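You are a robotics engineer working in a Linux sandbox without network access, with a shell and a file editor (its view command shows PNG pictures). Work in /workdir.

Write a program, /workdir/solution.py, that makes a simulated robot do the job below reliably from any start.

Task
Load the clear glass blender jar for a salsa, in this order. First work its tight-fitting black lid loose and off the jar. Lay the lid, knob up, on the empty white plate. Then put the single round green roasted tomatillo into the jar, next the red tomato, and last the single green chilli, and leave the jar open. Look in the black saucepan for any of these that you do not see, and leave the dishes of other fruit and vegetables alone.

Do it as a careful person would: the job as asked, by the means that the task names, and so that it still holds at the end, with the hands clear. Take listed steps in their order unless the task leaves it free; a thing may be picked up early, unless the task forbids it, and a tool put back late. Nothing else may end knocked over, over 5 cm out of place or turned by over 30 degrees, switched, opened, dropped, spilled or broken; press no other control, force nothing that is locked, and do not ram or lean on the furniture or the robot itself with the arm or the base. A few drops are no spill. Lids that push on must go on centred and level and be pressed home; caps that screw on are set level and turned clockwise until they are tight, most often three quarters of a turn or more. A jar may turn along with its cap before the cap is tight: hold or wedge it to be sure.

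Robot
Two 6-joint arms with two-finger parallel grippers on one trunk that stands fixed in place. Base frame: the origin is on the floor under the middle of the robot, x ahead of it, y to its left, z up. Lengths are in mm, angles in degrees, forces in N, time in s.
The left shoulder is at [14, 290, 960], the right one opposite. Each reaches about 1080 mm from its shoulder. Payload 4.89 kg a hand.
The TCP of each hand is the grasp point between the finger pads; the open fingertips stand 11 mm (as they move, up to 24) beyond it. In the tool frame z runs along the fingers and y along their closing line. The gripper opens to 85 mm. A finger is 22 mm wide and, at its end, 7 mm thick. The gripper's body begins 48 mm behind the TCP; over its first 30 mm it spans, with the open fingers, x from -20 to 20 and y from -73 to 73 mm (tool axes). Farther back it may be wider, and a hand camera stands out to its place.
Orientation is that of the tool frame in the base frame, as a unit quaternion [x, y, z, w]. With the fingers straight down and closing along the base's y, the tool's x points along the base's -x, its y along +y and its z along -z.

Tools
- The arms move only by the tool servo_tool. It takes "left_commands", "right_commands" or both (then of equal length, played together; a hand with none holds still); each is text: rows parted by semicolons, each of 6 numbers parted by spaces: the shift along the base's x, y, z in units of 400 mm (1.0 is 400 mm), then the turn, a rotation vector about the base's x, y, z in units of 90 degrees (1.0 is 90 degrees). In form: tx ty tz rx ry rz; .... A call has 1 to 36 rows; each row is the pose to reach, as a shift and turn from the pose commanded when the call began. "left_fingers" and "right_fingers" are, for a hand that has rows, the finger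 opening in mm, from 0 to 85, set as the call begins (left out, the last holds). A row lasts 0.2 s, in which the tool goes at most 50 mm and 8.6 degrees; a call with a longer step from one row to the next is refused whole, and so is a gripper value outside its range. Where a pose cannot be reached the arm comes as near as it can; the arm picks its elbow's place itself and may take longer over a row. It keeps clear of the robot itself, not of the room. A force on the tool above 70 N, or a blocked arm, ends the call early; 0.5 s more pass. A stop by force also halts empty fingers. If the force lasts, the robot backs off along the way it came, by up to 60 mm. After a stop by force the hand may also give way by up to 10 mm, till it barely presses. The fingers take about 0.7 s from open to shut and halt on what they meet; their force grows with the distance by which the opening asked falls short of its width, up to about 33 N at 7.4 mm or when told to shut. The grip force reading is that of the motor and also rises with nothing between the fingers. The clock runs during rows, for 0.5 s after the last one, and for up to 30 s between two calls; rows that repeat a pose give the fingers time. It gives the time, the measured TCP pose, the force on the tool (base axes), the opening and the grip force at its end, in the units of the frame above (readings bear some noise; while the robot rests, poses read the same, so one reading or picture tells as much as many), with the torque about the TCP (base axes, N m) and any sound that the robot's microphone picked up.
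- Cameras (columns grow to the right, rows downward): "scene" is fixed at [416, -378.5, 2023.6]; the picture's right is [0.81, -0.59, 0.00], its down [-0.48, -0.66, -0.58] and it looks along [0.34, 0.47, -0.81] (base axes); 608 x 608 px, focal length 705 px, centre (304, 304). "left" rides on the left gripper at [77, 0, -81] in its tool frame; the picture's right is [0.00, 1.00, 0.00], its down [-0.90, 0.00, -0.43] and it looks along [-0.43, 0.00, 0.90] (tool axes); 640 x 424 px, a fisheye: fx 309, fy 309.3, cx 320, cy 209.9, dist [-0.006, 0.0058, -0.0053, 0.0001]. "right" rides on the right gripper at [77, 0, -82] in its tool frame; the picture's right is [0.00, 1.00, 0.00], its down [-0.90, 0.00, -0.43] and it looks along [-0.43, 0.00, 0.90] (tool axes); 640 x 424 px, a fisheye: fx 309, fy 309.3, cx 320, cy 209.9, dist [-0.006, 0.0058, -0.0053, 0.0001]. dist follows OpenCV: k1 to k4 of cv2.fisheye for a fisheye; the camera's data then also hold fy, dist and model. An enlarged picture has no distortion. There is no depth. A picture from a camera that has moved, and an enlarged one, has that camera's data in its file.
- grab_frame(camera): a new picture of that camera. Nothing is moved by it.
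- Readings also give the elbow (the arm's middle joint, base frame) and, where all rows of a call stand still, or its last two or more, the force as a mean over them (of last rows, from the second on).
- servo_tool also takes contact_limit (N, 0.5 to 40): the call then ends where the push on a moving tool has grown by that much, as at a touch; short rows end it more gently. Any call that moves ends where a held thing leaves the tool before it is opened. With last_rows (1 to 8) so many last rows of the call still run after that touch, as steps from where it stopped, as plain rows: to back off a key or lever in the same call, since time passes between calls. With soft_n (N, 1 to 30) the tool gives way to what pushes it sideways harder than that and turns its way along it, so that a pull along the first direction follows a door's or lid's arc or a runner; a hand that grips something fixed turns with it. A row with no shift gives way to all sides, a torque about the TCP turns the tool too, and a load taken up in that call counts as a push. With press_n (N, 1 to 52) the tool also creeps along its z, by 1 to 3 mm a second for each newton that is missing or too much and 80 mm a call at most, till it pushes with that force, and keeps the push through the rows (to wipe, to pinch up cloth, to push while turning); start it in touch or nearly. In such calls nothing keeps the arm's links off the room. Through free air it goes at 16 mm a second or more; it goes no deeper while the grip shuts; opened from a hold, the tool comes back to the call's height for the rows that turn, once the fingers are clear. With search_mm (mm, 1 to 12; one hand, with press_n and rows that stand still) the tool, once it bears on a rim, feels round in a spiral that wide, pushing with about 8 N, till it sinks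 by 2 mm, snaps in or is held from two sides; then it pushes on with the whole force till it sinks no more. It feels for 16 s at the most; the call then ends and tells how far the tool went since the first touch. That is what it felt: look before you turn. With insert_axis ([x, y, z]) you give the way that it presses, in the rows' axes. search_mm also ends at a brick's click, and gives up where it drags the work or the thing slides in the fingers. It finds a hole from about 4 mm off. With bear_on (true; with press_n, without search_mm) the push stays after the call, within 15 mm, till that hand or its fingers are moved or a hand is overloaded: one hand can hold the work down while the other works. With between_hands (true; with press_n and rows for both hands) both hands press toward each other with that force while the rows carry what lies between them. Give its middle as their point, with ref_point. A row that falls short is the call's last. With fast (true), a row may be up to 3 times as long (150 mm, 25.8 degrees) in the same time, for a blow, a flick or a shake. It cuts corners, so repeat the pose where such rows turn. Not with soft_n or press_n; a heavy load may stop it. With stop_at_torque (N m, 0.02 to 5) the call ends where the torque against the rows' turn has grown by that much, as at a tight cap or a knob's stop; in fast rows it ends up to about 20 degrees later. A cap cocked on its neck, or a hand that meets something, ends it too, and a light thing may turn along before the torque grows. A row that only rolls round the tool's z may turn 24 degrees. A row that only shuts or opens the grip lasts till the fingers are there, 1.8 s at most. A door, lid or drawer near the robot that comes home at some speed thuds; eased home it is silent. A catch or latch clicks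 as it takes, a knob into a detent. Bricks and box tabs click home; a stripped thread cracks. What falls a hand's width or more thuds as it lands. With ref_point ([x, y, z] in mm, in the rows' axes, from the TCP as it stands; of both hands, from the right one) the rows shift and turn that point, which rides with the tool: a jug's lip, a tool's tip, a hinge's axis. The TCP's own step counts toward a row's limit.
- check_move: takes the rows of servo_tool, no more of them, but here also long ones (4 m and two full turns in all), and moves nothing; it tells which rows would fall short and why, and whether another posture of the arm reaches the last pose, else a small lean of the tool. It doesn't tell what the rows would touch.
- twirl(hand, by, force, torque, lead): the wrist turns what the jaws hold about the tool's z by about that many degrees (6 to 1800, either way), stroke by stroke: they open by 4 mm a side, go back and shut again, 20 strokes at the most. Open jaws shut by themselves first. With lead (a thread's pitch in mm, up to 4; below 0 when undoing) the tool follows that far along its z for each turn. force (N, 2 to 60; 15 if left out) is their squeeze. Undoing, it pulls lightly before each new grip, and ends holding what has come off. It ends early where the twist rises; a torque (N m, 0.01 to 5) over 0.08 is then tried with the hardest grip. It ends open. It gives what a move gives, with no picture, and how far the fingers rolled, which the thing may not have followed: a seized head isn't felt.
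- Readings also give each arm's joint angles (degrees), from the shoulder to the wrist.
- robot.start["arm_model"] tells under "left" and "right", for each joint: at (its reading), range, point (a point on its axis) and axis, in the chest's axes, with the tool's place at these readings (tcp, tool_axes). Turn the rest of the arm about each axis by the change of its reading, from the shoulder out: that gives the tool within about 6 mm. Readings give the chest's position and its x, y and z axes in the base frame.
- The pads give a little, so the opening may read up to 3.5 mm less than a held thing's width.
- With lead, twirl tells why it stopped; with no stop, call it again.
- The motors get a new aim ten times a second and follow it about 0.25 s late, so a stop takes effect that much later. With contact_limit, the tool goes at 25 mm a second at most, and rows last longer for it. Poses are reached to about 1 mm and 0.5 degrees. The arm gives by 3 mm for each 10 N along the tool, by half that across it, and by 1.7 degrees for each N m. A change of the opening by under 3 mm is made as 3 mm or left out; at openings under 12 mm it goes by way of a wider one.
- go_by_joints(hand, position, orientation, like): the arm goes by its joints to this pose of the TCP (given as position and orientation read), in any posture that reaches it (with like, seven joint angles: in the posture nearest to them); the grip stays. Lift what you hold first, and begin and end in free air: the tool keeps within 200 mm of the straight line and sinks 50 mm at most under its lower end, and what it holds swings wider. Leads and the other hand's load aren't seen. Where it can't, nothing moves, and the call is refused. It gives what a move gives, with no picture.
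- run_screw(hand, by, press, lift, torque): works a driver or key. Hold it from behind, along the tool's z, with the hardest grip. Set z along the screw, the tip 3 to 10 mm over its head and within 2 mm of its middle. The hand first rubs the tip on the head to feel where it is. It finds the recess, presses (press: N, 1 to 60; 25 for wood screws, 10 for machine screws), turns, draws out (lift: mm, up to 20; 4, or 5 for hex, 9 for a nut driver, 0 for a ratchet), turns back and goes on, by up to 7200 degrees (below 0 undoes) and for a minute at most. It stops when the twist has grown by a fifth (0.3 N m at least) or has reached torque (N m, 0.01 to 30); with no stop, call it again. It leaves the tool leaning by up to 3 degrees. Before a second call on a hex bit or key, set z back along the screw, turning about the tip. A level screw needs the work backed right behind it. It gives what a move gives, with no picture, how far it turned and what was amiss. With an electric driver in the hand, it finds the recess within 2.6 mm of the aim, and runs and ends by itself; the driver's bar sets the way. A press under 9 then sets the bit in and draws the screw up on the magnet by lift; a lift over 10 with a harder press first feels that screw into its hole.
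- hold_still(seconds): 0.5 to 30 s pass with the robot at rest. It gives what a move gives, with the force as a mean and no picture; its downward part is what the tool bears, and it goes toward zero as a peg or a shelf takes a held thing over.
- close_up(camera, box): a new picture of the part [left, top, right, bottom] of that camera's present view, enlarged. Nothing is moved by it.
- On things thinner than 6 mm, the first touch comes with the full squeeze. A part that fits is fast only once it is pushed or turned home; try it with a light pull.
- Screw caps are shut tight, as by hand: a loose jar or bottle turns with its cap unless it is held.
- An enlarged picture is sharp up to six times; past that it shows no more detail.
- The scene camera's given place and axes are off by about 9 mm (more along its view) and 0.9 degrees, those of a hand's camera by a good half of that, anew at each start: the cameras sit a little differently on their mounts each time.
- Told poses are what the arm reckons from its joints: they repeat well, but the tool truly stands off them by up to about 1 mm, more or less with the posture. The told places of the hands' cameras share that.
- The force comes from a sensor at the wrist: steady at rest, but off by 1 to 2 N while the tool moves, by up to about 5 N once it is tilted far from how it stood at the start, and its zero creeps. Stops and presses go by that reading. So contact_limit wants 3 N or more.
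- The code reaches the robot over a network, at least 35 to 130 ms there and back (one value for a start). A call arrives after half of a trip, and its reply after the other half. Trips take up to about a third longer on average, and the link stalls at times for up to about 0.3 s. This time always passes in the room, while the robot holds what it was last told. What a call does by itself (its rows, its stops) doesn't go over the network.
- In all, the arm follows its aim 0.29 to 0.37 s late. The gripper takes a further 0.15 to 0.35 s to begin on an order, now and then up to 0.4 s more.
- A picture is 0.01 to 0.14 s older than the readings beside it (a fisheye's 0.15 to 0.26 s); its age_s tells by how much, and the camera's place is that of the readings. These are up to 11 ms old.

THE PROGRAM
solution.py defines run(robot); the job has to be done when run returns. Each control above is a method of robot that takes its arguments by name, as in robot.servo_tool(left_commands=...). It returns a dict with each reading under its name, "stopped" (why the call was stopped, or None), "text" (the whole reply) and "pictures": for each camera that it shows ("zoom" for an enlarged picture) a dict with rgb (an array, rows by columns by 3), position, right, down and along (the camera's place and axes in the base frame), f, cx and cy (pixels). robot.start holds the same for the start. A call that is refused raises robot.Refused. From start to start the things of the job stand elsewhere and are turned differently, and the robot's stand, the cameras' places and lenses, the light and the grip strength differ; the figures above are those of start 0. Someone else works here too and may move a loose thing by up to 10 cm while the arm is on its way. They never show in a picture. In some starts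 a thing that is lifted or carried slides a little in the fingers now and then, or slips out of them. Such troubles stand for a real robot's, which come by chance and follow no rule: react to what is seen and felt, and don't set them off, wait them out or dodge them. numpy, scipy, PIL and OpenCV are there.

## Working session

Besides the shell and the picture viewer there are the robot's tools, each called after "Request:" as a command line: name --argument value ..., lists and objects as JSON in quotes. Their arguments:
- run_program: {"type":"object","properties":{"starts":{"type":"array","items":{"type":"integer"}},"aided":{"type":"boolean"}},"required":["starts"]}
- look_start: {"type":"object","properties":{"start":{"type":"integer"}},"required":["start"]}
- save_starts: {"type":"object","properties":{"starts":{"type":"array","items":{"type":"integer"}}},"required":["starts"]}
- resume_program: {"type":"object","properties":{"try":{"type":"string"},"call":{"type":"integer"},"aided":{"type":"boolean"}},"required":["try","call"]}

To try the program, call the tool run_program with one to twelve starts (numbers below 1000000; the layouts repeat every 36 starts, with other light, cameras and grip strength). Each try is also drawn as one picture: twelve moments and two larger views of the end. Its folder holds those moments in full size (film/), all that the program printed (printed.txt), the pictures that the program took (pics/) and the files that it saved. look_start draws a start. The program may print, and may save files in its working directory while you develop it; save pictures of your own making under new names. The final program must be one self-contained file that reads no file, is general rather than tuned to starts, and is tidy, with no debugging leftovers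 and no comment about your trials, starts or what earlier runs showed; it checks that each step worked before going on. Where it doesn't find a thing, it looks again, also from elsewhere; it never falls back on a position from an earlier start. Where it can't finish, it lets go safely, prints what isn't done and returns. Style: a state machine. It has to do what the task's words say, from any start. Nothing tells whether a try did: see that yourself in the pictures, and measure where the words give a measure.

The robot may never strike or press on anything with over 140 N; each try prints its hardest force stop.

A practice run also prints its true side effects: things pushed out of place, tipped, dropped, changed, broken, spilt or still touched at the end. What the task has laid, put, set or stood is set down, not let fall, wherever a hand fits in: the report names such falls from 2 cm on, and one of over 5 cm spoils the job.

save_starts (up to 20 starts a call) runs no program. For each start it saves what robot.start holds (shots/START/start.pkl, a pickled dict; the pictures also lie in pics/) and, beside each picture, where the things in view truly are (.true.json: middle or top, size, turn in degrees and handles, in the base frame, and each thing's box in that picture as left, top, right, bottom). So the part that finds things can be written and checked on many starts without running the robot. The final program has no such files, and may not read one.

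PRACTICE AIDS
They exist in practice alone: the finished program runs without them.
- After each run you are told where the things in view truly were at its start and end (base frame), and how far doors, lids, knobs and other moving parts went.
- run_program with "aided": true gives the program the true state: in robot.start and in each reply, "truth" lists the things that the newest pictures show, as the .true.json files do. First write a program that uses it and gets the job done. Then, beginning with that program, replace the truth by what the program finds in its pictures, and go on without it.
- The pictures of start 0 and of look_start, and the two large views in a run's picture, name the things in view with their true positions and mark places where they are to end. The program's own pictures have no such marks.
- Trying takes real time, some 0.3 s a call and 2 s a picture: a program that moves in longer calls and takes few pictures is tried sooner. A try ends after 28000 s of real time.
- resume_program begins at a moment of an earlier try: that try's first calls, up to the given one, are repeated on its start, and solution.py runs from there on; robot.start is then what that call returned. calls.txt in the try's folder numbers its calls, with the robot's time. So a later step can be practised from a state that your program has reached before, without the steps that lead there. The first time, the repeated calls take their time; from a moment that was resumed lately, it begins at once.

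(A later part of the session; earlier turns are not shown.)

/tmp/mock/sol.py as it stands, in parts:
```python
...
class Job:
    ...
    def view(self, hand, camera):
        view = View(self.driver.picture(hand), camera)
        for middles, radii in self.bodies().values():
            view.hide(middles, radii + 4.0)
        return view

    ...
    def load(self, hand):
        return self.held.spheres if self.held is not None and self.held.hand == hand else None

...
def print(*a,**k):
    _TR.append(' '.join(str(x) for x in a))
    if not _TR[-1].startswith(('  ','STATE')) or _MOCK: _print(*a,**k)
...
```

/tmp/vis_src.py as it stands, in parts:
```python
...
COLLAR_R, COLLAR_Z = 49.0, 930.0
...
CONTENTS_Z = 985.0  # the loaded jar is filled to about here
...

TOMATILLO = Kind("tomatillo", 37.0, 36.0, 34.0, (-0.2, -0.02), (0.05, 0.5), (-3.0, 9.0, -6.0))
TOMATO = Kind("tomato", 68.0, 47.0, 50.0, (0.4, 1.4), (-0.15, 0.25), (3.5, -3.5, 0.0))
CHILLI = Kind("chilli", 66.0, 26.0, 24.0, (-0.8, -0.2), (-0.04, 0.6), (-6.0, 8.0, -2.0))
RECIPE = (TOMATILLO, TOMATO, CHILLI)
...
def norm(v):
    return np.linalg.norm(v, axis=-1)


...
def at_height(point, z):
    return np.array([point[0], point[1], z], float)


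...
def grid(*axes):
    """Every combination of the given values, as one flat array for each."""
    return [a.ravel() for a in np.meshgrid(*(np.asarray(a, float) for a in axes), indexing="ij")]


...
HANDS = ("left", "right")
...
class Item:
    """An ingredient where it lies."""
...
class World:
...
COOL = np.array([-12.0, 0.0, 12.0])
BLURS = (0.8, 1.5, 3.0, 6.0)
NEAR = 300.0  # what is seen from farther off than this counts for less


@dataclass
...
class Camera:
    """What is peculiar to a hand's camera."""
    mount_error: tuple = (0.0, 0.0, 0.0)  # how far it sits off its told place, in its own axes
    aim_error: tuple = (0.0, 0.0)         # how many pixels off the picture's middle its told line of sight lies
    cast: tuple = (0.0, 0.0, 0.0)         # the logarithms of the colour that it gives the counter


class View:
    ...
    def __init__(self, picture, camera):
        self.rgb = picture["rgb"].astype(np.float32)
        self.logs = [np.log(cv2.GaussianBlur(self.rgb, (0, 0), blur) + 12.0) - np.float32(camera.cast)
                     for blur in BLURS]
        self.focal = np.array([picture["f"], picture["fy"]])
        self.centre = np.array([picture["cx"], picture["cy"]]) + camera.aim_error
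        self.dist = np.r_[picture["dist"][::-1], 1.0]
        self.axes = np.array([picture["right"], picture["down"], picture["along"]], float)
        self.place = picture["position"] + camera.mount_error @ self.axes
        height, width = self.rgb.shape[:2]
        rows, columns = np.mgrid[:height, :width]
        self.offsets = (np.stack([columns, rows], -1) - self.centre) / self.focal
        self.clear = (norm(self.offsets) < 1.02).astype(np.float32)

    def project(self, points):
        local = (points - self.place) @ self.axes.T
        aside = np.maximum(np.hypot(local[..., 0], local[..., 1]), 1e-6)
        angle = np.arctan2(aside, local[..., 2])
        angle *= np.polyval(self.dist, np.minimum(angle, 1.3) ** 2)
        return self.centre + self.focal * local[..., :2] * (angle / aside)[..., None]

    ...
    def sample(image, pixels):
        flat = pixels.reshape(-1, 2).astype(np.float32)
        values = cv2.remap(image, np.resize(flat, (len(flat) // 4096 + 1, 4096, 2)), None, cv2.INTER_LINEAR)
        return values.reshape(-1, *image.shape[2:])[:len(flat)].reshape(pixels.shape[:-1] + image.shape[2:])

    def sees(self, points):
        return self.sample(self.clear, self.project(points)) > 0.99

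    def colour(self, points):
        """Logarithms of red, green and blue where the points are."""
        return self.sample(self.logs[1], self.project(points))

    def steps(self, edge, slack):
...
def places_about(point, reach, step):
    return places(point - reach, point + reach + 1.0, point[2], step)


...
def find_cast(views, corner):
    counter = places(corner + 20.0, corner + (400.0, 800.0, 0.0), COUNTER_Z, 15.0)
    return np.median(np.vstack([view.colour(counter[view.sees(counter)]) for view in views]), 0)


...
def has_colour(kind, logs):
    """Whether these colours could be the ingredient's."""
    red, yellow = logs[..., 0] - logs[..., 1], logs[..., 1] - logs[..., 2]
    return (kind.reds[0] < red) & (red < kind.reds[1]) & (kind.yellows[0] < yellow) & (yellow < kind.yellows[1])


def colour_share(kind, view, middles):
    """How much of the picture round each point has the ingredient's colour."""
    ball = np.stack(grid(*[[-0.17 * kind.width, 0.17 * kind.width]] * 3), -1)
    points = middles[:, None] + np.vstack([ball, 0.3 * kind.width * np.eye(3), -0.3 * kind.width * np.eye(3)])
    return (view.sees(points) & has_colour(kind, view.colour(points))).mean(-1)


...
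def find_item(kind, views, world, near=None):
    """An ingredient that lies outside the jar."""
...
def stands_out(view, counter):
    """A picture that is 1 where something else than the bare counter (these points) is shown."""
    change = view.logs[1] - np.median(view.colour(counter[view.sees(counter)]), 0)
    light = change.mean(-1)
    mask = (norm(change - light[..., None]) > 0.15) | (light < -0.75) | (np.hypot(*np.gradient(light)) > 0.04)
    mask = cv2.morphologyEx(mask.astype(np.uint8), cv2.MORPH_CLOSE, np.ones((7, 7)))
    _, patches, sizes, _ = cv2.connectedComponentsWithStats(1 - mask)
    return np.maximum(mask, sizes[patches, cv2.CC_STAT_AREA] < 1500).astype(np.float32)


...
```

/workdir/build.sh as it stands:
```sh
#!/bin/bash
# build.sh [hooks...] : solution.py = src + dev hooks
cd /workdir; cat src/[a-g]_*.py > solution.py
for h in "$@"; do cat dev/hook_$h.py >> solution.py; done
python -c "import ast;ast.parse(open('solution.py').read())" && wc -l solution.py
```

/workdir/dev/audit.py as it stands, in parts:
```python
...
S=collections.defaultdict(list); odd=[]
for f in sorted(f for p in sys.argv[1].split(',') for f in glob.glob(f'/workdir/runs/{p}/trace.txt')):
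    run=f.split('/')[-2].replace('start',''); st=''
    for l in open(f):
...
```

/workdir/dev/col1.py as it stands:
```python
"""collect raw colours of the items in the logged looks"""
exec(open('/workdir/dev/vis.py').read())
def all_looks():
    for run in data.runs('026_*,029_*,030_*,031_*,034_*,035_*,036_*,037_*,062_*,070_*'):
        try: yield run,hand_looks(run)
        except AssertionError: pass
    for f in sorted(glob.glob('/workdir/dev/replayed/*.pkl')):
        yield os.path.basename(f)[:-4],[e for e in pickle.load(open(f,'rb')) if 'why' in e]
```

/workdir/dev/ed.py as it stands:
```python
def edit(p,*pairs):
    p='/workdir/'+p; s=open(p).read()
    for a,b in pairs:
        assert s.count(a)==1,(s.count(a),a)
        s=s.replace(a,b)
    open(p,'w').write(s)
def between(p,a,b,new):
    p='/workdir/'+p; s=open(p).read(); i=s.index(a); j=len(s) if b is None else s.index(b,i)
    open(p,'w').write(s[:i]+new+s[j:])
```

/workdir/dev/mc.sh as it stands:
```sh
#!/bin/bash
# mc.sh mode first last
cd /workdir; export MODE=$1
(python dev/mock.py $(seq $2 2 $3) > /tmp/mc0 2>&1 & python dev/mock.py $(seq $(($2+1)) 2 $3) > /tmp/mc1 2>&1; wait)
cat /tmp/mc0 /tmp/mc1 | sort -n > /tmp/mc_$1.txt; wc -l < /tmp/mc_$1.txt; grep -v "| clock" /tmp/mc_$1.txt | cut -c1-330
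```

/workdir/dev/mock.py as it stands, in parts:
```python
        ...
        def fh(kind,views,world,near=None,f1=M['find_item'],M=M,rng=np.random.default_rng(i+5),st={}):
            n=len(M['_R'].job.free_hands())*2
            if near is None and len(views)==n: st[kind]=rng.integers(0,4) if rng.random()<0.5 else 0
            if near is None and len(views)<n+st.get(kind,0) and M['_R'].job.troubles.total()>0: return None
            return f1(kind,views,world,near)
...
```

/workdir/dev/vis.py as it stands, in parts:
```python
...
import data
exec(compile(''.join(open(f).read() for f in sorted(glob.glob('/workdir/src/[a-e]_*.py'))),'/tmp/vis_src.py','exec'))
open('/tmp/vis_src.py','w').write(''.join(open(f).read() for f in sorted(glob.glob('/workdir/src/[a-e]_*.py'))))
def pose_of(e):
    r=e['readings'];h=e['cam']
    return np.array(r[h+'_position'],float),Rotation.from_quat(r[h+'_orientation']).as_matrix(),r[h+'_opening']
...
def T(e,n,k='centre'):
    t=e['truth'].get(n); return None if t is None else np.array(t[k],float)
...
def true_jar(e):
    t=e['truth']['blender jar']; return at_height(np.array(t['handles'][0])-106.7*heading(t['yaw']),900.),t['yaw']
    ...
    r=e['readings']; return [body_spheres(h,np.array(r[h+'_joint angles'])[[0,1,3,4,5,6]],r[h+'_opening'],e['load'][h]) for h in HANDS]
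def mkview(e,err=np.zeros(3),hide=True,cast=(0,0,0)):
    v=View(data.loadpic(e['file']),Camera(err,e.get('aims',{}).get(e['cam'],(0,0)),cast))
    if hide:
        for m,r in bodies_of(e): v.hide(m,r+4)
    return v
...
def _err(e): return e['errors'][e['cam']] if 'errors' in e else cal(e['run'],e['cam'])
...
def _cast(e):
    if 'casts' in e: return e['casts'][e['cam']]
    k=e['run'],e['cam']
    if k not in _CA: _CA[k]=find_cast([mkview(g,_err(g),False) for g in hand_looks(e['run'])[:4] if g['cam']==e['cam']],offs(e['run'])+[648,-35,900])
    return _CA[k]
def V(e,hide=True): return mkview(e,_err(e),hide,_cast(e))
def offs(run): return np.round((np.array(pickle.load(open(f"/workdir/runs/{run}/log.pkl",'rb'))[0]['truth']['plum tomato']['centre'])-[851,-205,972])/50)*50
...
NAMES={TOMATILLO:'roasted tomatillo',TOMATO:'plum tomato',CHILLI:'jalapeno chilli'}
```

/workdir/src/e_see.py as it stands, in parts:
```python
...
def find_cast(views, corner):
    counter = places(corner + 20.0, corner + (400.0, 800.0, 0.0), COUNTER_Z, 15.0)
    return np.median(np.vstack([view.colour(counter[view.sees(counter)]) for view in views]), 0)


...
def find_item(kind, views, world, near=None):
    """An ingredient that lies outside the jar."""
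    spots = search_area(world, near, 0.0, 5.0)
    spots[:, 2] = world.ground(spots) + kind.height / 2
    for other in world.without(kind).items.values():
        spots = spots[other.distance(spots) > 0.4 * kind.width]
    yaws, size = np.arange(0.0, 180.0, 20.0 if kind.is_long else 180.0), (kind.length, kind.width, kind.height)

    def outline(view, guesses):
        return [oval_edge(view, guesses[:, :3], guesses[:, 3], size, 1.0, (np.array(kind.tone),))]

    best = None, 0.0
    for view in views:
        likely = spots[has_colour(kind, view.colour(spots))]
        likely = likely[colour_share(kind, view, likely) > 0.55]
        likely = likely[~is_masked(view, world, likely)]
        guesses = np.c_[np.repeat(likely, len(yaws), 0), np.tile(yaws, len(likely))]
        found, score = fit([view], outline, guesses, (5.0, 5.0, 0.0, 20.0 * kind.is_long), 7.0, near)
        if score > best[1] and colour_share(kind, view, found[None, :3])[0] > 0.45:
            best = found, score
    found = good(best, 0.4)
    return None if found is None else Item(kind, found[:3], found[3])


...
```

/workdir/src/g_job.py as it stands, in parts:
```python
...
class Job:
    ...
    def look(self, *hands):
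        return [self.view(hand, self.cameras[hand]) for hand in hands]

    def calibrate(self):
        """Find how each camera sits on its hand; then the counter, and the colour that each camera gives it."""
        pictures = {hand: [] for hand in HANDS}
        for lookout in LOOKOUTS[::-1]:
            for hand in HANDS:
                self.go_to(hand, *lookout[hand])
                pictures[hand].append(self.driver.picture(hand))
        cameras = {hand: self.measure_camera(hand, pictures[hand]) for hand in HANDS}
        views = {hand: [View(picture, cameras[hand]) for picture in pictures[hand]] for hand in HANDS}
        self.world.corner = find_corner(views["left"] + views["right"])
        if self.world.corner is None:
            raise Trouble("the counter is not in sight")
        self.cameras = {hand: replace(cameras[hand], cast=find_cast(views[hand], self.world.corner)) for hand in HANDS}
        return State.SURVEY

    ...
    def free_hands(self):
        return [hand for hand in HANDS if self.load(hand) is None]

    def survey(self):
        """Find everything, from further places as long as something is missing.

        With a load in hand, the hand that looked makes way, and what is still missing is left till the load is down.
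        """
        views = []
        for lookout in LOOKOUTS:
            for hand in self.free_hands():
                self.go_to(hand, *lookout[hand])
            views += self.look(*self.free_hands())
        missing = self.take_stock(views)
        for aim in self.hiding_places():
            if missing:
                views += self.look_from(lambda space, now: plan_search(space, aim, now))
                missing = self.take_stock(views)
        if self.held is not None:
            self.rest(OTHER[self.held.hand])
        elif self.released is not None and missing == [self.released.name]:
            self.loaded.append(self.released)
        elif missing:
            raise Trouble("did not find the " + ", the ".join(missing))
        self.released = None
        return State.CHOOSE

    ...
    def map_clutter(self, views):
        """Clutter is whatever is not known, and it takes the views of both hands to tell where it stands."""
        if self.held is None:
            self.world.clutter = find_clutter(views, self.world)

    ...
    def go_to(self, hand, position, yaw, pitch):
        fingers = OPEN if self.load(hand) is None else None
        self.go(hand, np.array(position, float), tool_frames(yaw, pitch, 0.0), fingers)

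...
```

```bash
cd /workdir && grep -n "cast" src/*.py dev/hook_*.py && python - <<'E'
exec(open('dev/ed.py').read())
edit('src/e_see.py',
('''BLURS = (0.8, 1.5, 3.0, 6.0)
''','''BLURS = (0.8, 1.5, 3.0, 6.0)
BLACK = 8.0   # the grey level that haze and sheen give even to what is black
GRAIN = 12.0  # added to a picture, so that its logarithm is calm in the dark
'''),
('''    cast: tuple = (0.0, 0.0, 0.0)         # the logarithms of the colour that it gives the counter
''','''    cast: tuple = (1.0, 1.0, 1.0)         # how strongly it shows red, green and blue on the counter
'''),
('''        self.logs = [np.log(cv2.GaussianBlur(self.rgb, (0, 0), blur) + 12.0) - np.float32(camera.cast)
                     for blur in BLURS]
''','''        blurred = [cv2.GaussianBlur(self.rgb, (0, 0), blur) for blur in BLURS]
        self.logs = [np.log(image + GRAIN) for image in blurred]
        self.colours = np.log((blurred[1] - BLACK) / np.float32(camera.cast) + BLACK + GRAIN)
'''),
('''        """Logarithms of red, green and blue where the points are."""
        return self.sample(self.logs[1], self.project(points))
''','''        """Logarithms of red, green and blue where the points are, so balanced that the counter and black are grey."""
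        return self.sample(self.colours, self.project(points))
'''),
('''    return np.median(np.vstack([view.colour(counter[view.sees(counter)]) for view in views]), 0)
''','''    logs = np.median(np.vstack([view.colour(counter[view.sees(counter)]) for view in views]), 0)
    light = np.exp(logs) - GRAIN - BLACK
    return light / light.mean()
'''),
('''    change = view.logs[1] - np.median(view.colour(counter[view.sees(counter)]), 0)
''','''    change = view.logs[1] - np.median(view.sample(view.logs[1], view.project(counter[view.sees(counter)])), 0)
'''))
edit('src/a_head.py',
('(-0.2, -0.02), (0.05, 0.5)','(-0.18, -0.01), (0.05, 0.55)'),
('(0.4, 1.4), (-0.15, 0.25)','(0.35, 1.4), (-0.08, 0.38)'),
('(-0.8, -0.2), (-0.04, 0.6)','(-0.8, -0.18), (0.0, 0.65)'))
edit('dev/vis.py',
("def V(e,hide=True): return mkview(e,_err(e),hide,_cast(e))","""def _gain(c):
    c=np.array(c,float)
    if 'BLACK' not in globals() or c.mean()<2: return c
    c=np.exp(c)-12-BLACK; return c/c.mean()
def V(e,hide=True): return mkview(e,_err(e),hide,_gain(_cast(e)))"""),
("def mkview(e,err=np.zeros(3),hide=True,cast=(0,0,0)):","def mkview(e,err=np.zeros(3),hide=True,cast=Camera().cast):"),
("glob.glob('/workdir/src/[a-e]_*.py'))),'/tmp/vis_src.py'","glob.glob('/workdir/'+__import__('os').environ.get('SRC','src')+'/[a-e]_*.py'))),'/tmp/vis_src.py'"))
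E
cat > dev/col4.py <<'E'
"""items' true / false scores and in-jar shares over all logged looks"""
exec(open('/workdir/dev/col1.py').read())
_fit=fit; AWAY=[None]
def fit(views, outline, guesses, spacing, slack, near=None):
    if AWAY[0] is not None and len(guesses): guesses=guesses[norm((guesses[:,:3]-AWAY[0])[:,:2])>45]
    return _fit(views, outline, guesses, spacing, slack, None)
def good(found,least): SC.append(found[1]); return found[0]
OUT=[]
def both(name,why,e,f,truth):
    AWAY[0]=None; x=f(); a=SC[-1]; AWAY[0]=truth; y=f(); b=SC[-1]; AWAY[0]=None
    OUT.append((name,why,e['run'],os.path.basename(e['file']),999 if x is None else norm((x.middle-truth)[:2]),a,b,None if y is None else (y.middle-e['world']['corner']).round()))
rng=np.random.default_rng(0)
for n,(run,G) in enumerate(all_looks()):
    if n%2!=int(sys.argv[1]) or not G or 'casts' not in G[-1]: continue
    groups=[]
    for e in G:
        g=groups[-1] if groups else None
        if g and g[-1]['why']==e['why']=='survey' and len(g)<4: g.append(e)
        else: groups.append([e])
    for gi,g in enumerate(groups):
        e=g[-1]; why=e['why'] if e['why']!='look_from' else e['state']+'1'
        if why not in('survey','measure_item','peek1'): continue
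        W=(groups[gi+1][0] if why=='survey' and gi+1<len(groups) else e)['world']
        if W['jar'] is None or W['pan'] is None: continue
        vs=[V(x) for x in g]; w=World(**W); j=w.jar if run[:3] in('063','068','069','071') else true_jar(e)[0]; w.jar=j
        d=np.r_[rng.uniform(-40,40,2),0]
        for k in RECIPE[::-1]:
            c=T(e,NAMES[k])
            if c is None: continue
            inj=norm((c-true_jar(e)[0])[:2])<60 and c[2]<1000
            if why=='peek1' and norm((vs[0].place-j)[:2])<80:
                spots = np.vstack([places_about(at_height(w.jar, z), 42.0, 4.0) for z in (COLLAR_Z + 20.0, CONTENTS_Z - 15.0)]); spots = spots[norm(spots[:, :2] - w.jar[:2]) < 42.0]
                s=colour_share(k,vs[0],spots).max(); OUT.append(('in',k.name+str(int(inj))+' after%d'%len(e['loaded']),run,os.path.basename(e['file']),0,s,s,None))
            if inj or e['held'] and e['held'][1]==k.name: continue
            if why=='survey': both(k.name,why,e,lambda:find_item(k,vs,w),c)
            elif why=='measure_item' and k.name in e['items'] and min(e['items'],key=lambda n:norm(e['items'][n][0]-pose_of(e)[0]))==k.name: both(k.name,why,e,lambda:find_item(k,vs,w,c+d),c)
            w.items[k]=Item(k,c,float(T(e,NAMES[k],'yaw')))
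pickle.dump(OUT,open(f'/tmp/col4_{os.environ.get("SRC","src")}_{sys.argv[1]}.pkl','wb'))
E
cat > dev/col5.py <<'P'
import pickle,numpy as np,sys
R=sum((pickle.load(open(f'/tmp/col4_{sys.argv[1]}_{i}.pkl','rb')) for i in (0,1)),[])
np.set_printoptions(precision=2,suppress=True,linewidth=220)
for k in sorted({r[:2] for r in R}):
    r=[x for x in R if x[:2]==k]; e,a,b=np.array([x[4:7] for x in r]).T; i=np.argmin(a); j=np.argmax(e); m=np.argmax(b); nm=lambda i:r[i][2][:3]+'_'+r[i][2][9:]+'/'+r[i][3][:5]
    print('%-9s %-18s n%3d err'%(*k,len(r)),np.percentile(e,[50,95,100]).round(),'true',np.percentile(a,[0,1,5,50]),'false',np.percentile(b,[50,95,99,100]),nm(i),nm(j),nm(m),r[m][7])
P
export OMP_NUM_THREADS=1 OPENBLAS_NUM_THREADS=1; time (python dev/col4.py 0 & python dev/col4.py 1; wait); python dev/col5.py src
```

```text
src/a_head.py:97:    return np.stack([x, np.cross(UP, x), np.broadcast_to(UP, x.shape)], -1)
src/a_head.py:107:    yaw, pitch, roll = np.broadcast_arrays(*(np.asarray(a, float) for a in (yaw, pitch, roll)))
src/d_plan.py:40:    ways_out = np.broadcast_to(ways_out, positions.shape)
src/e_see.py:24:    cast: tuple = (0.0, 0.0, 0.0)         # the logarithms of the colour that it gives the counter
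src/e_see.py:32:        self.logs = [np.log(cv2.GaussianBlur(self.rgb, (0, 0), blur) + 12.0) - np.float32(camera.cast)
src/e_see.py:301:def find_cast(views, corner):
src/g_job.py:154:        self.cameras = {hand: replace(cameras[hand], cast=find_cast(views[hand], self.world.corner)) for hand in HANDS}
dev/hook_log.py:49:        _R.log[-1].update(why=sys._getframe(1).f_code.co_name,state=_R.state,errors={h:c.mount_error for h,c in self.cameras.items()},casts={h:c.cast for h,c in self.cameras.items()},aims={h:c.aim_error for h,c in self.cameras.items()},readings={k:v for k,v in self.driver.readings.items() if k not in('pictures','text','truth','arm_model')},
dev/hook_truth.py:16:def find_cast(views,c): return np.zeros(3)
chilli    measure_item       n186 err [ 8. 14. 17.] true [0.48 0.5  0.57 0.72] false [0.   0.43 0.46 0.54] 037_226/153_l 069_335/069_l 031_155/048_l [434. 236.  12.]
chilli    survey             n226 err [  7.  11. 999.] true [0.   0.53 0.57 0.64] false [0.   0.   0.   0.47] 070_371/220_r 070_371/220_r 026_94/017_r [386. 206.  12.]
in        chilli0 after0     n144 err [0. 0. 0.] true [0. 0. 0. 0.] false [0.   0.   0.   0.14] 026_63/136_r 026_63/136_r 029_130/082_l None
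in        chilli0 after1     n138 err [0. 0. 0.] true [0. 0. 0. 0.] false [0. 0. 0. 0.] 026_63/156_l 026_63/156_l 026_63/156_l None
in        chilli1 after2     n132 err [0. 0. 0.] true [0.43 0.59 0.79 1.  ] false [1. 1. 1. 1.] 034_132/221_l 026_63/175_l 026_65/116_r None
in        tomatillo0 after0  n  4 err [0. 0. 0.] true [0. 0. 0. 0.] false [0. 0. 0. 0.] 029_74/102_r 029_74/102_r 029_74/102_r None
in        tomatillo1 after0  n140 err [0. 0. 0.] true [0.86 0.93 0.93 1.  ] false [1. 1. 1. 1.] 071_406/115_r 026_63/136_r 026_63/136_r None
in        tomatillo1 after1  n138 err [0. 0. 0.] true [0.64 0.71 0.79 1.  ] false [1. 1. 1. 1.] 029_78/140_l 026_63/156_l 026_65/095_r None
in        tomatillo1 after2  n132 err [0. 0. 0.] true [0.36 0.43 0.43 0.93] false [0.93 1.   1.   1.  ] 071_401/186_l 026_63/175_l 026_63/175_l None
in        tomato0 after0     n144 err [0. 0. 0.] true [0. 0. 0. 0.] false [0. 0. 0. 0.] 026_63/136_r 026_63/136_r 026_63/136_r None
in        tomato1 after1     n138 err [0. 0. 0.] true [1. 1. 1. 1.] false [1. 1. 1. 1.] 026_63/156_l 026_63/156_l 026_63/156_l None
in        tomato1 after2     n132 err [0. 0. 0.] true [1. 1. 1. 1.] false [1. 1. 1. 1.] 026_63/175_l 026_63/175_l 026_63/175_l None
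tomatillo measure_item       n164 err [1. 3. 3.] true [0.39 0.42 0.47 0.56] false [0. 0. 0. 0.] 071_408/115_r 036_222/135_r 026_63/121_r None
tomatillo survey             n202 err [ 2.  8. 12.] true [0.4  0.42 0.45 0.53] false [0.   0.28 0.34 0.37] 029_74/152_r 063_300/038_r 068_320/037_r [302. 402.  17.]
tomato    measure_item       n188 err [2. 4. 6.] true [0.54 0.56 0.59 0.65] false [0. 0. 0. 0.] 071_408/239_r 036_244/158_r 026_63/138_r None
tomato    survey             n211 err [  3.   6. 663.] true [0.26 0.27 0.49 0.58] false [0.29 0.34 0.39 0.41] 070_395/115_l 069_328/146_l 062_236/038_r [437. 352.  25.]
real	1m36.067s
user	2m58.110s
sys	0m6.648s
```

```bash
cd /workdir && export OMP_NUM_THREADS=1 OPENBLAS_NUM_THREADS=1; (SRC=src_bak_070 python dev/col4.py 0 & SRC=src_bak_070 python dev/col4.py 1; wait); python dev/col5.py src_bak_070; python - <<'P'
import pickle,numpy as np
for s in('src_bak_070','src'):
  R=sum((pickle.load(open(f'/tmp/col4_{s}_{i}.pkl','rb')) for i in (0,1)),[])
  for k in('tomatillo','tomato','chilli'):
    r=sorted([x for x in R if x[0]==k and x[1]=='survey'],key=lambda x:x[5]-x[6])
    for x in r[:5]: print(s,k,x[2],x[3],'%.0f %.2f %.2f'%x[4:7],x[7])
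P
```

```text
chilli    measure_item       n186 err [ 8. 14. 17.] true [0.48 0.5  0.57 0.72] false [0.   0.43 0.46 0.54] 037_226/153_l 069_335/069_l 031_155/048_l [434. 236.  12.]
chilli    survey             n226 err [  7.  11. 999.] true [0.   0.53 0.57 0.64] false [0.   0.   0.   0.47] 070_371/220_r 070_371/220_r 026_94/017_r [386. 206.  12.]
in        chilli0 after0     n144 err [0. 0. 0.] true [0. 0. 0. 0.] false [0.   0.   0.   0.14] 026_63/136_r 026_63/136_r 029_130/082_l None
in        chilli0 after1     n138 err [0. 0. 0.] true [0. 0. 0. 0.] false [0. 0. 0. 0.] 026_63/156_l 026_63/156_l 026_63/156_l None
in        chilli1 after2     n132 err [0. 0. 0.] true [0.79 0.79 0.93 1.  ] false [1. 1. 1. 1.] 062_233/270_l 026_63/175_l 026_65/116_r None
in        tomatillo0 after0  n  4 err [0. 0. 0.] true [0. 0. 0. 0.] false [0. 0. 0. 0.] 029_74/102_r 029_74/102_r 029_74/102_r None
in        tomatillo1 after0  n140 err [0. 0. 0.] true [0.93 0.93 0.93 1.  ] false [1. 1. 1. 1.] 031_185/083_r 026_63/136_r 026_63/136_r None
in        tomatillo1 after1  n138 err [0. 0. 0.] true [0.71 0.79 0.79 1.  ] false [1. 1. 1. 1.] 029_78/140_l 026_63/156_l 026_68/117_l None
in        tomatillo1 after2  n132 err [0. 0. 0.] true [0.21 0.29 0.36 0.86] false [0.86 1.   1.   1.  ] 035_201/207_l 026_63/175_l 026_63/175_l None
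in        tomato0 after0     n144 err [0. 0. 0.] true [0. 0. 0. 0.] false [0. 0. 0. 0.] 026_63/136_r 026_63/136_r 026_63/136_r None
in        tomato1 after1     n138 err [0. 0. 0.] true [1. 1. 1. 1.] false [1. 1. 1. 1.] 026_63/156_l 026_63/156_l 026_63/156_l None
in        tomato1 after2     n132 err [0. 0. 0.] true [1. 1. 1. 1.] false [1. 1. 1. 1.] 026_63/175_l 026_63/175_l 026_63/175_l None
tomatillo measure_item       n164 err [  1.   3. 999.] true [0.   0.   0.47 0.56] false [0. 0. 0. 0.] 071_408/095_r 071_408/095_r 026_63/121_r None
tomatillo survey             n202 err [ 2.  8. 12.] true [0.4  0.42 0.45 0.53] false [0.   0.25 0.34 0.37] 029_74/152_r 063_300/038_r 068_320/037_r [302. 402.  17.]
tomato    measure_item       n188 err [  2.   4. 999.] true [0.   0.55 0.59 0.65] false [0. 0. 0. 0.] 071_408/173_r 071_408/173_r 026_63/138_r None
tomato    survey             n211 err [  3.   6. 999.] true [0.   0.26 0.49 0.58] false [0.26 0.3  0.34 0.39] 070_363/177_l 070_363/177_l 037_220/037_r [436. 436.  25.]
src_bak_070 tomatillo 071_start409 037_right.png 2 0.43 0.30 [269. 613.  17.]
src_bak_070 tomatillo 068_start320 037_right.png 3 0.52 0.37 [302. 402.  17.]
src_bak_070 tomatillo 063_start301 038_right.png 1 0.51 0.34 [272. 599.  17.]
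src_bak_070 tomatillo 029_start74 203_right.png 9 0.45 0.28 [289. 410.  17.]
src_bak_070 tomatillo 068_start314 037_right.png 1 0.47 0.27 [319. 504.  17.]
src_bak_070 tomato 070_start363 177_left.png 999 0.00 0.00 None
src_bak_070 tomato 070_start366 166_left.png 617 0.27 0.27 [433. 401.  25.]
src_bak_070 tomato 070_start386 172_left.png 667 0.25 0.25 [440. 453.  25.]
src_bak_070 tomato 069_start328 146_left.png 663 0.26 0.26 [438. 451.  25.]
src_bak_070 tomato 070_start364 156_left.png 657 0.28 0.28 [432. 446.  25.]
src_bak_070 chilli 070_start371 220_right.png 999 0.00 0.00 None
src_bak_070 chilli 026_start94 017_right.png 15 0.66 0.47 [386. 206.  12.]
src_bak_070 chilli 026_start69 019_right.png 15 0.53 0.00 None
src_bak_070 chilli 030_start147 027_right.png 10 0.53 0.00 None
src_bak_070 chilli 069_start327 038_right.png 4 0.54 0.00 None
src tomatillo 071_start409 037_right.png 2 0.43 0.30 [269. 613.  17.]
src tomatillo 068_start320 037_right.png 3 0.52 0.37 [302. 402.  17.]
src tomatillo 034_start157 037_right.png 3 0.48 0.33 [278. 594.  17.]
src tomatillo 063_start301 038_right.png 1 0.51 0.34 [272. 599.  17.]
src tomatillo 029_start74 203_right.png 9 0.45 0.28 [289. 410.  17.]
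src tomato 070_start363 177_left.png 602 0.28 0.28 [446. 382.  25.]
src tomato 070_start366 166_left.png 622 0.27 0.27 [434. 406.  25.]
src tomato 070_start386 172_left.png 654 0.27 0.27 [432. 442.  25.]
src tomato 069_start328 146_left.png 663 0.26 0.26 [438. 451.  25.]
src tomato 070_start364 156_left.png 657 0.28 0.28 [432. 446.  25.]
src chilli 070_start371 220_right.png 999 0.00 0.00 None
src chilli 026_start94 017_right.png 15 0.66 0.47 [386. 206.  12.]
src chilli 069_start325 038_right.png 6 0.61 0.41 [232.  39.  12.]
src chilli 026_start69 019_right.png 15 0.53 0.00 None
src chilli 030_start147 027_right.png 10 0.53 0.00 None
```

```bash
cd /workdir && cat > dev/col6.py <<'E'
exec(open('/workdir/dev/col1.py').read())
np.set_printoptions(precision=2,suppress=True,linewidth=220)
D=[]
for run,G in all_looks():
    for e in G:
        if e['why']=='look_from' and e['state']=='peek' and 'casts' in e:
            j=e['world']['jar'] if run[:3] in('063','068','069','071') else true_jar(e)[0]; v=V(e)
            if norm((v.place-j)[:2])>80: continue
            c=T(e,NAMES[CHILLI]); inj=c is not None and norm((c-true_jar(e)[0])[:2])<60 and c[2]<1000
            spots = np.vstack([places_about(at_height(j, z), 42.0, 4.0) for z in (COLLAR_Z + 20.0, CONTENTS_Z - 15.0)]); spots = spots[norm(spots[:, :2] - j[:2]) < 42.0]
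            k=CHILLI; ball = np.stack(grid(*[[-0.17 * k.width, 0.17 * k.width]] * 3), -1)
            P = spots[:, None] + np.vstack([ball, 0.3 * k.width * np.eye(3), -0.3 * k.width * np.eye(3)])
            D.append((inj,v.sees(P),v.colour(P),run))
for r in(-.18,-.16,-.15,-.14):
  for y in(0.0,-.04):
    k=replace(CHILLI,reds=(-.8,r),yellows=(y,.65)); s=np.array([(d[1]&has_colour(k,d[2])).mean(-1).max() for d in D]); t=np.array([d[0] for d in D])
    print(r,y,'true',np.sort(s[t])[:6],'false',np.sort(s[~t])[-6:])
E
python dev/col6.py
```

```text
-0.18 0.0 true [0.43 0.57 0.64 0.64 0.71 0.79] false [0.   0.   0.   0.   0.   0.14]
-0.18 -0.04 true [0.43 0.57 0.64 0.64 0.71 0.79] false [0.   0.   0.   0.   0.   0.14]
-0.16 0.0 true [0.71 0.79 0.79 0.79 0.79 0.86] false [0.   0.07 0.07 0.14 0.14 0.29]
-0.16 -0.04 true [0.71 0.79 0.79 0.79 0.79 0.86] false [0.07 0.07 0.07 0.14 0.14 0.29]
-0.15 0.0 true [0.79 0.86 0.86 0.86 0.93 0.93] false [0.14 0.14 0.21 0.29 0.29 0.36]
-0.15 -0.04 true [0.79 0.86 0.86 0.86 0.93 0.93] false [0.14 0.14 0.21 0.29 0.29 0.36]
-0.14 0.0 true [0.86 0.86 0.86 0.93 0.93 0.93] false [0.29 0.29 0.36 0.43 0.57 0.71]
-0.14 -0.04 true [0.86 0.86 0.86 0.93 0.93 0.93] false [0.29 0.29 0.36 0.43 0.57 0.71]
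```

```bash
cd /workdir && python - <<'E'
exec(open('dev/ed.py').read())
edit('src/a_head.py',
('(-0.18, -0.01), (0.05, 0.55)','(-0.17, -0.01), (0.05, 0.55)'),
('(0.35, 1.4), (-0.08, 0.38)','(0.38, 1.4), (-0.08, 0.31)'),
('(-0.8, -0.18), (0.0, 0.65)','(-0.8, -0.16), (0.0, 0.65)'))
edit('src/e_see.py',
('''    found = good(best, 0.4)
''','''    found = good(best, 0.4 if near is None else 0.33)
'''))
edit('dev/hook_truth.py',("def find_cast(views,c): return np.zeros(3)","def find_cast(views,c): return np.ones(3)"))
E
export OMP_NUM_THREADS=1 OPENBLAS_NUM_THREADS=1; (python dev/col4.py 0 & python dev/col4.py 1; wait); python dev/col5.py src | grep -v "after2.*tomat\|tomato[01]"
sed "s#/workdir/runs/{p}/trace.txt#/workdir/dev/replayed/{p}.txt#; s#f.split('/')\[-2\]#f.split('/')[-1][:-4]#" dev/audit.py > /tmp/audit2.py; python /tmp/audit2.py '*' | grep -v -E "^force" | head -24; python dev/audit.py '034_*,035_*,036_*,037_*,062_*,070_*' | grep -v -E "^force" | head -22
```

```text
chilli    measure_item       n186 err [ 8. 14. 17.] true [0.48 0.5  0.57 0.72] false [0.   0.43 0.46 0.54] 037_226/153_l 069_335/069_l 031_155/048_l [434. 236.  12.]
chilli    survey             n226 err [  7.  11. 999.] true [0.   0.53 0.57 0.64] false [0.   0.   0.   0.47] 070_371/220_r 070_371/220_r 026_94/017_r [386. 206.  12.]
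in        chilli0 after0     n144 err [0. 0. 0.] true [0. 0. 0. 0.] false [0.   0.   0.14 0.29] 026_63/136_r 026_63/136_r 029_130/082_l None
in        chilli0 after1     n138 err [0. 0. 0.] true [0. 0. 0. 0.] false [0. 0. 0. 0.] 026_63/156_l 026_63/156_l 026_63/156_l None
in        chilli1 after2     n132 err [0. 0. 0.] true [0.71 0.79 0.86 1.  ] false [1. 1. 1. 1.] 034_132/221_l 026_63/175_l 026_65/116_r None
in        tomatillo0 after0  n  4 err [0. 0. 0.] true [0. 0. 0. 0.] false [0. 0. 0. 0.] 029_74/102_r 029_74/102_r 029_74/102_r None
in        tomatillo1 after0  n140 err [0. 0. 0.] true [0.86 0.93 0.93 1.  ] false [1. 1. 1. 1.] 071_406/115_r 026_63/136_r 026_63/136_r None
in        tomatillo1 after1  n138 err [0. 0. 0.] true [0.64 0.71 0.79 1.  ] false [1. 1. 1. 1.] 029_78/140_l 026_63/156_l 026_65/095_r None
in        tomatillo1 after2  n132 err [0. 0. 0.] true [0.29 0.36 0.43 0.93] false [0.93 1.   1.   1.  ] 071_401/186_l 026_63/175_l 026_63/175_l None
tomatillo measure_item       n164 err [1. 3. 3.] true [0.39 0.42 0.47 0.56] false [0. 0. 0. 0.] 071_408/115_r 036_222/135_r 026_63/121_r None
tomatillo survey             n202 err [ 2.  8. 12.] true [0.4  0.42 0.45 0.53] false [0.   0.27 0.34 0.37] 029_74/152_r 063_300/038_r 068_320/037_r [302. 402.  17.]
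tomato    measure_item       n188 err [2. 4. 6.] true [0.54 0.56 0.59 0.65] false [0. 0. 0. 0.] 071_408/239_r 036_244/158_r 026_63/138_r None
tomato    survey             n211 err [  3.   6. 663.] true [0.26 0.27 0.49 0.58] false [0.27 0.33 0.38 0.39] 070_395/115_l 069_328/146_l 037_220/037_r [436. 436.  25.]
find_aim_error         near       n  96 min 0.83 (063_310) med 0.90  err max 0 (063_300)
find_corner            near       n  48 min 0.51 (068_322) med 0.64  err max 0 (063_300)
find_handle            near       n  44 min 0.44 (068_320) med 0.66  err max 2 (068_320)
find_handle            survey     n  76 min 0.38 (063_307) med 0.64  err max 7 (068_320)
find_item chilli       near       n  37 min 0.53 (068_317) med 0.72  err max 16 (069_335)
find_item chilli       survey     n  56 min 0.54 (068_321) med 0.66  err max 10 (063_302)
find_item tomatillo    near       n  36 min 0.46 (071_408) med 0.55  err max 3 (063_302)
find_item tomatillo    survey     n  54 min 0.40 (071_408) med 0.51  err max 12 (063_300)
find_item tomato       near       n  38 min 0.53 (071_408) med 0.65  err max 5 (068_317)
find_item tomato       survey     n  55 min 0.47 (071_408) med 0.58  err max 7 (068_315)
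find_jar               near       n 233 min 0.34 (068_316) med 0.52  err max 94 (063_309)
find_jar               survey     n  29 min 0.42 (069_331) med 0.49  err max 87 (069_328)
find_knob              near       n 157 min 0.49 (068_322) med 0.71  err max 7 (071_402)
find_knob              survey     n  77 min 0.53 (068_319) med 0.68  err max 5 (063_310)
find_mount_error       near       n 192 min 0.66 (071_408) med 0.74  err max 0 (063_300)
find_pan               near       n  79 min 0.56 (069_326) med 0.69  err max 0 (063_300)
find_pan               survey     n  76 min 0.66 (063_300) med 0.73  err max 0 (063_300)
find_plate             near       n  39 min 0.40 (068_319) med 0.53  err max 5 (071_402)
find_plate             survey     n  77 min 0.54 (068_319) med 0.69  err max 8 (068_321)
063_305 pick Could not pick an ingredient up: the fingers missed the chilli.
063_309 turn_back find_jar  [865.2 104.  900. ]  0.45 err 94 BIG
063_309 turn_back find_jar  [865.1 104.3 900. ]  0.47 err 94 BIG
063_309 turn_back Could not turn the jar back: the fingers missed the jar's wall.
063_310 pick find_item chilli [1016.   163.1  912. ] yaw 166 0.7 err 14 BIG
find_aim_error         near       n 136 min 0.80 (062_234) med 0.90  err max 0 (034_121)
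find_corner            near       n  68 min 0.46 (062_238) med 0.62  err max 0 (034_121)
find_handle            near       n  81 min 0.38 (037_218) med 0.68  err max 2 (034_121)
find_handle            survey     n 175 min 0.39 (035_208) med 0.64  err max 5 (070_360)
find_item chilli       near       n  86 min 0.48 (037_226) med 0.71  err max 16 (062_238)
find_item chilli       survey     n 103 min 0.55 (062_236) med 0.65  err max 12 (035_200)
find_item tomatillo    near       n  75 min 0.44 (070_395) med 0.55  err max 3 (034_157)
find_item tomatillo    survey     n  82 min 0.45 (034_141) med 0.54  err max 5 (034_172)
find_item tomato       near       n  86 min 0.56 (034_141) med 0.65  err max 6 (036_244)
find_item tomato       survey     n  95 min 0.50 (070_395) med 0.58  err max 5 (035_203)
find_jar               near       n 584 min 0.30 (036_244) med 0.52  err max 53 (037_230)
find_jar               survey     n  98 min 0.34 (034_171) med 0.52  err max 5 (034_171)
find_knob              near       n 293 min 0.43 (035_209) med 0.71  err max 91 (035_209)
find_knob              survey     n 176 min 0.48 (037_218) med 0.69  err max 6 (037_226)
find_mount_error       near       n 272 min 0.66 (035_206) med 0.74  err max 0 (034_121)
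find_pan               near       n 144 min 0.53 (036_213) med 0.69  err max 5 (035_204)
find_pan               survey     n 177 min 0.44 (070_386) med 0.74  err max 144 (070_386)
find_plate             near       n  69 min 0.42 (037_220) med 0.54  err max 8 (034_132)
find_plate             survey     n 178 min 0.35 (070_371) med 0.70  err max 226 (070_371)
035_209 pull_lid find_knob  [ 709.6  -33.4 1168. ]  0.46 err 90 BIG
035_209 pull_lid Could not pull the lid off: the left hand cannot reach it.
035_209 pull_lid find_knob  [ 708.1  -35.  1168. ]  0.45 err 91 BIG
```

```bash
cd /workdir && grep -n -B12 -A12 -E "find_plate.*BIG" runs/070_start371/trace.txt | cut -c1-130 | head -60; grep -n -B8 -A10 -E "find_pan.*BIG" runs/070_start386/trace.txt | cut -c1-130| head -50
```

```text
176-  #181 245.2 l rows1 {'left_fingers': 30.3} [705.6, 64.8, 927.0] F [-0.5, 0.2, 0.7] op 34.4 6.9  
177-  #183 246.8 l rows5  [709.0, 72.9, 1016.5] F [-0.3, 0.0, -0.7] op 34.4 6.4   | tomatillo [708, 72, 1003] y66 t29
178-STATE deliver t=247
179-Could not put it into the jar: there is no clear way for the left hand.
180-STATE recover t=247
181-STATE survey t=247
182-  #185 251.6 r rows8 {'right_fingers': 85.0} [699.8, -329.9, 1329.7] F [-0.5, -0.7, 0.0] op 84.8 0.0  
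183-  #186 grab_frame right
184-  #188 253.8 r rows7 {'right_fingers': 85.0} [669.6, -189.7, 1370.4] F [-0.4, -0.7, 0.3] op 84.8 0.1  
185-  #189 grab_frame right
186-  SEE find_pan  [ 851.7 -239.3  947. ]  0.71 err 2
187-  SEE find_plate  None  0.25 
188:  SEE find_plate  [727.6 397.2 900. ]  0.35 err 226 BIG
189-  SEE find_knob  None  0.17 
190-  SEE find_knob  None  0.27 
191-  SEE find_jar  [846.3 184.4 900. ]  0.66 err 3
192-  SEE find_handle  -124.7  0.45 err 1
193-  SEE find_item chilli None  0.0 
194-  SEE find_item tomato [ 850.4 -206.9  972. ] yaw 103 0.56 err 2
195-  #191 262.0 l rows19  [499.7, 469.9, 1340.2] F [1.8, 0.0, -0.2] op 34.4 6.7   | tomatillo [505, 466, 1329] y142 t46
196-  #193 266.6 r rows19 {'right_fingers': 85.0} [851.3, -238.7, 1134.5] F [-0.5, -3.7, -0.1] op 84.8 0.0  
197-  #194 grab_frame right
198-  SEE find_pan  [ 851.3 -239.3  947. ]  0.71 err 2
199:  SEE find_plate  [727.6 397.2 900. ]  0.35 err 226 BIG
200-  SEE find_knob  None  0.17 
201-  SEE find_knob  None  0.27 
202-  SEE find_jar  [847.  185.1 900. ]  0.69 err 3
203-  SEE find_handle  -125.4  0.58 err 1
204-  SEE find_item chilli None  0.0 
205-  SEE find_item tomato [ 849.5 -206.   972. ] yaw 84 0.66 err 2
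206-  #196 277.1 r rows25 {'right_fingers': 85.0} [692.7, 76.1, 1173.4] F [-0.1, -1.1, -0.3] op 84.8 0.2  
207-  #198 282.0 r rows21  [678.0, 268.6, 1088.2] F [-0.3, 0.1, 0.5] op 84.8 0.0  
208-  #199 grab_frame right
209-  SEE find_pan  [ 851.3 -239.3  947. ]  0.71 err 2
210-  SEE find_plate  None  0.27 
211-  SEE find_plate  [783.2 617.2 900. ]  0.67 err 3
136-Could not put it into the jar: the right hand cannot reach it.
137-STATE recover t=189
138-STATE survey t=189
139-  #143 192.0 l rows9 {'left_fingers': 85.0} [760.3, 520.0, 1330.3] F [0.3, 0.2, 0.5] op 84.7 0.1  
140-  #144 grab_frame left
141-  #146 194.4 l rows8 {'left_fingers': 85.0} [604.8, 330.0, 1370.1] F [0.6, 0.9, 1.5] op 84.7 0.2  
142-  #147 grab_frame left
143-  SEE find_pan  None  0.38 
144:  SEE find_pan  [ 850.2 -106.4  947. ]  0.44 err 144 BIG
145-  SEE find_plate  [866.  643.5 900. ]  0.72 err 1
146-  SEE find_knob  [864.6 645.6 945. ]  0.68 err 1
147-  SEE find_jar  [950.6 128.6 900. ]  0.46 err 3
148-  SEE find_handle  54.8  0.59 err 1
149-  SEE find_item chilli [1030.   494.1  912. ] yaw 87 0.68 err 8
150-  SEE find_item tomato None  0.25 
151-  #149 200.9 r rows23  [499.4, -449.9, 1340.2] F [1.4, 0.7, 1.5] op 35.5 17.8   | tomatillo [504, -444, 1330] y162 t74
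152-  #151 206.8 l rows25 {'left_fingers': 85.0} [840.7, -30.0, 1183.8] F [0.1, 0.9, 1.8] op 84.7 0.1  
153-  #153 208.5 l rows5  [840.1, -105.3, 1135.6] F [0.3, 1.7, 2.3] op 84.7 0.1  
154-  #154 grab_frame left
```

```bash
cd /workdir && python - <<'E'
exec(open('dev/ed.py').read())
edit('src/g_job.py',
('''            for hand in self.free_hands():
                self.go_to(hand, *lookout[hand])
            views += self.look(*self.free_hands())
''','''            for hand in HANDS:
                self.go_to(hand, *lookout[hand])
            views += self.look(*HANDS)
'''),
('''        """Clutter is whatever is not known, and it takes the views of both hands to tell where it stands."""
''','''        """Clutter is whatever is not known, and it takes the clear views of both hands to tell where it stands."""
'''))
edit('dev/mock.py',("n=len(M['_R'].job.free_hands())*2","n=4"))
E
export OMP_NUM_THREADS=1 OPENBLAS_NUM_THREADS=1; time NOISE=1 HIDE=1 dev/mc.sh jar2 0 35; grep -c "troubles 0" /tmp/mc_jar2.txt
```

```text
36
19 plum tomato jar [725   2]>[815 -34] slides 0 | Could not put it into the jar: there is no clear way for the left hand. clock 237 calls 205 cpu 23 troubles 1
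30 roasted tomatillo jar [782 118]>[839 178] slides 2 | Could not pick an ingredient up: the left hand cannot reach it. clock 290 calls 244 cpu 26 troubles 1
35 roasted tomatillo jar [983 103]>[1062   76] slides 0 | Could not put it into the jar: the right hand cannot reach it. clock 406 calls 314 cpu 13 troubles 1
33
real	5m10.962s
user	9m43.635s
sys	0m2.312s
```

```bash
cd /workdir && grep -B14 -A14 "no clear way" /tmp/mock/19.txt | cut -c1-150; sed -n 160,179p runs/070_start371/trace.txt | cut -c1-150
```

```text
STATE peek t=166
  #149 167.4 r rows5 {'right_fingers': 85.0} [786.1, -80.3, 1177.4] F [0.0, 0.0, 0.0] op 85.0 0  
  #150 grab_frame right
STATE pick t=167
  #152 173.4 r rows26 {'right_fingers': 85.0} [518.5, -445.7, 1339.5] F [0.0, 0.0, 0.0] op 85.0 0  
  #154 174.8 r rows3  [500.0, -450.0, 1340.0] F [0.0, 0.0, 0.0] op 85.0 0  
  #156 179.4 l rows19 {'left_fingers': 56.0} [892.3, 110.5, 1018.2] F [0.0, 0.0, 0.0] op 56.0 0  
  #157 grab_frame left
  #159 180.6 l rows2  [894.8, 109.8, 1004.9] F [0.0, 0.0, 0.0] op 56.0 0  
  #161 185.3 l rows4 {'contact_limit': 6.0} [898.5, 97.0, 929.6] F [0.0, 0.0, 0.0] op 56.0 0  
  #162 186.3 l rows1 {'left_fingers': 29.0} [898.5, 97.0, 929.6] F [0.0, 0.0, 0.0] op 29.0 0  
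  #163 187.3 l rows1 {'left_fingers': 20.3} [898.5, 97.0, 929.6] F [0.0, 0.0, 0.0] op 26 17.099999999999998  
  #165 189.1 l rows5  [894.1, 112.0, 1018.2] F [0.0, 0.0, 0.0] op 26 17.099999999999998   | chilli [889, 109, 999] y166 t6
STATE deliver t=189
Could not put it into the jar: there is no clear way for the left hand.
STATE recover t=189
STATE survey t=189
  #167 194.1 l rows21  [760.0, 520.0, 1330.0] F [0.0, 0.0, 0.0] op 26 17.099999999999998   | chilli [761, 518, 1310] y134 t6
  #169 196.5 r rows8 {'right_fingers': 85.0} [700.0, -330.0, 1330.0] F [0.0, 0.0, 0.0] op 85.0 0  
  #170 grab_frame left
  #171 grab_frame right
  #173 198.9 l rows8  [605.0, 330.0, 1370.0] F [0.0, 0.0, 0.0] op 26 17.099999999999998   | chilli [607, 329, 1350] y164 t6
  #175 201.1 r rows7 {'right_fingers': 85.0} [670.0, -190.0, 1370.0] F [0.0, 0.0, 0.0] op 85.0 0  
  #176 grab_frame left
  #177 grab_frame right
  #179 204.1 r rows11 {'right_fingers': 85.0} [500.0, -450.0, 1340.0] F [0.0, 0.0, 0.0] op 85.0 0  
STATE deliver t=204
  #181 207.5 l rows13  [810.3, -30.3, 1199.4] F [0.0, 0.0, 0.0] op 26 17.099999999999998   | chilli [811, -32, 1180] y123 t6
  #182 grab_frame left
  #161 214.2 l rows24 {'left_fingers': 85.0} [500.0, 469.9, 1339.6] F [1.4, 0.0, -0.1] op 85.3 0.2  
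STATE deliver t=214
STATE set_down t=214
  #163 219.0 r rows19  [706.1, 61.1, 989.3] F [-0.2, -1.4, -0.9] op 36.3 9.8   | tomatillo [706, 63, 977] y67 t29
  #165 220.4 r rows4  [706.6, 61.5, 947.2] F [-0.5, -1.5, -0.6] op 36.3 10.1   | tomatillo [707, 64, 935] y67 t28
  #167 222.9 r rows10 {'contact_limit': 3.5} [706.2, 61.3, 926.0] F [-0.2, -1.4, 0.7] op 36.3 10.5 in row 10 (right hand): the force on the tool chang
  #168 224.1 r rows1 {'right_fingers': 50.3} [706.2, 61.3, 925.9] F [0.1, -1.5, -0.3] op 50.8 0.0  
  #170 225.6 r rows4  [706.6, 61.1, 985.6] F [-0.9, -0.9, -1.0] op 50.8 0.2  
STATE pick t=226
  #172 232.4 r rows19 {'right_fingers': 85.0} [500.0, -449.6, 1340.6] F [-0.6, -1.3, 0.1] op 84.8 0.0  
  #174 237.6 l rows19 {'left_fingers': 59.0} [708.8, 71.4, 1013.5] F [-0.2, -0.8, 0.7] op 59.2 0.0  
  #175 grab_frame left
  SEE find_item tomatillo [705.4  64.3 917. ] yaw 0 0.63 err 1
  #177 238.8 l rows2  [707.5, 71.3, 1003.7] F [0.0, -0.9, 0.5] op 59.2 0.1  
  #179 242.7 l rows4 {'contact_limit': 6.0} [705.6, 64.8, 926.8] F [-0.5, 0.3, 0.7] op 59.2 0.0  
  #180 243.9 l rows1 {'left_fingers': 39.0} [705.6, 64.8, 926.8] F [-0.1, 0.4, 0.5] op 39.3 0.0  
  #181 245.2 l rows1 {'left_fingers': 30.3} [705.6, 64.8, 927.0] F [-0.5, 0.2, 0.7] op 34.4 6.9  
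  #183 246.8 l rows5  [709.0, 72.9, 1016.5] F [-0.3, 0.0, -0.7] op 34.4 6.4   | tomatillo [708, 72, 1003] y66 t29
STATE deliver t=247
Could not put it into the jar: there is no clear way for the left hand.
```

```bash
cd /workdir && ./build.sh log far
```

```text
2089 solution.py
```

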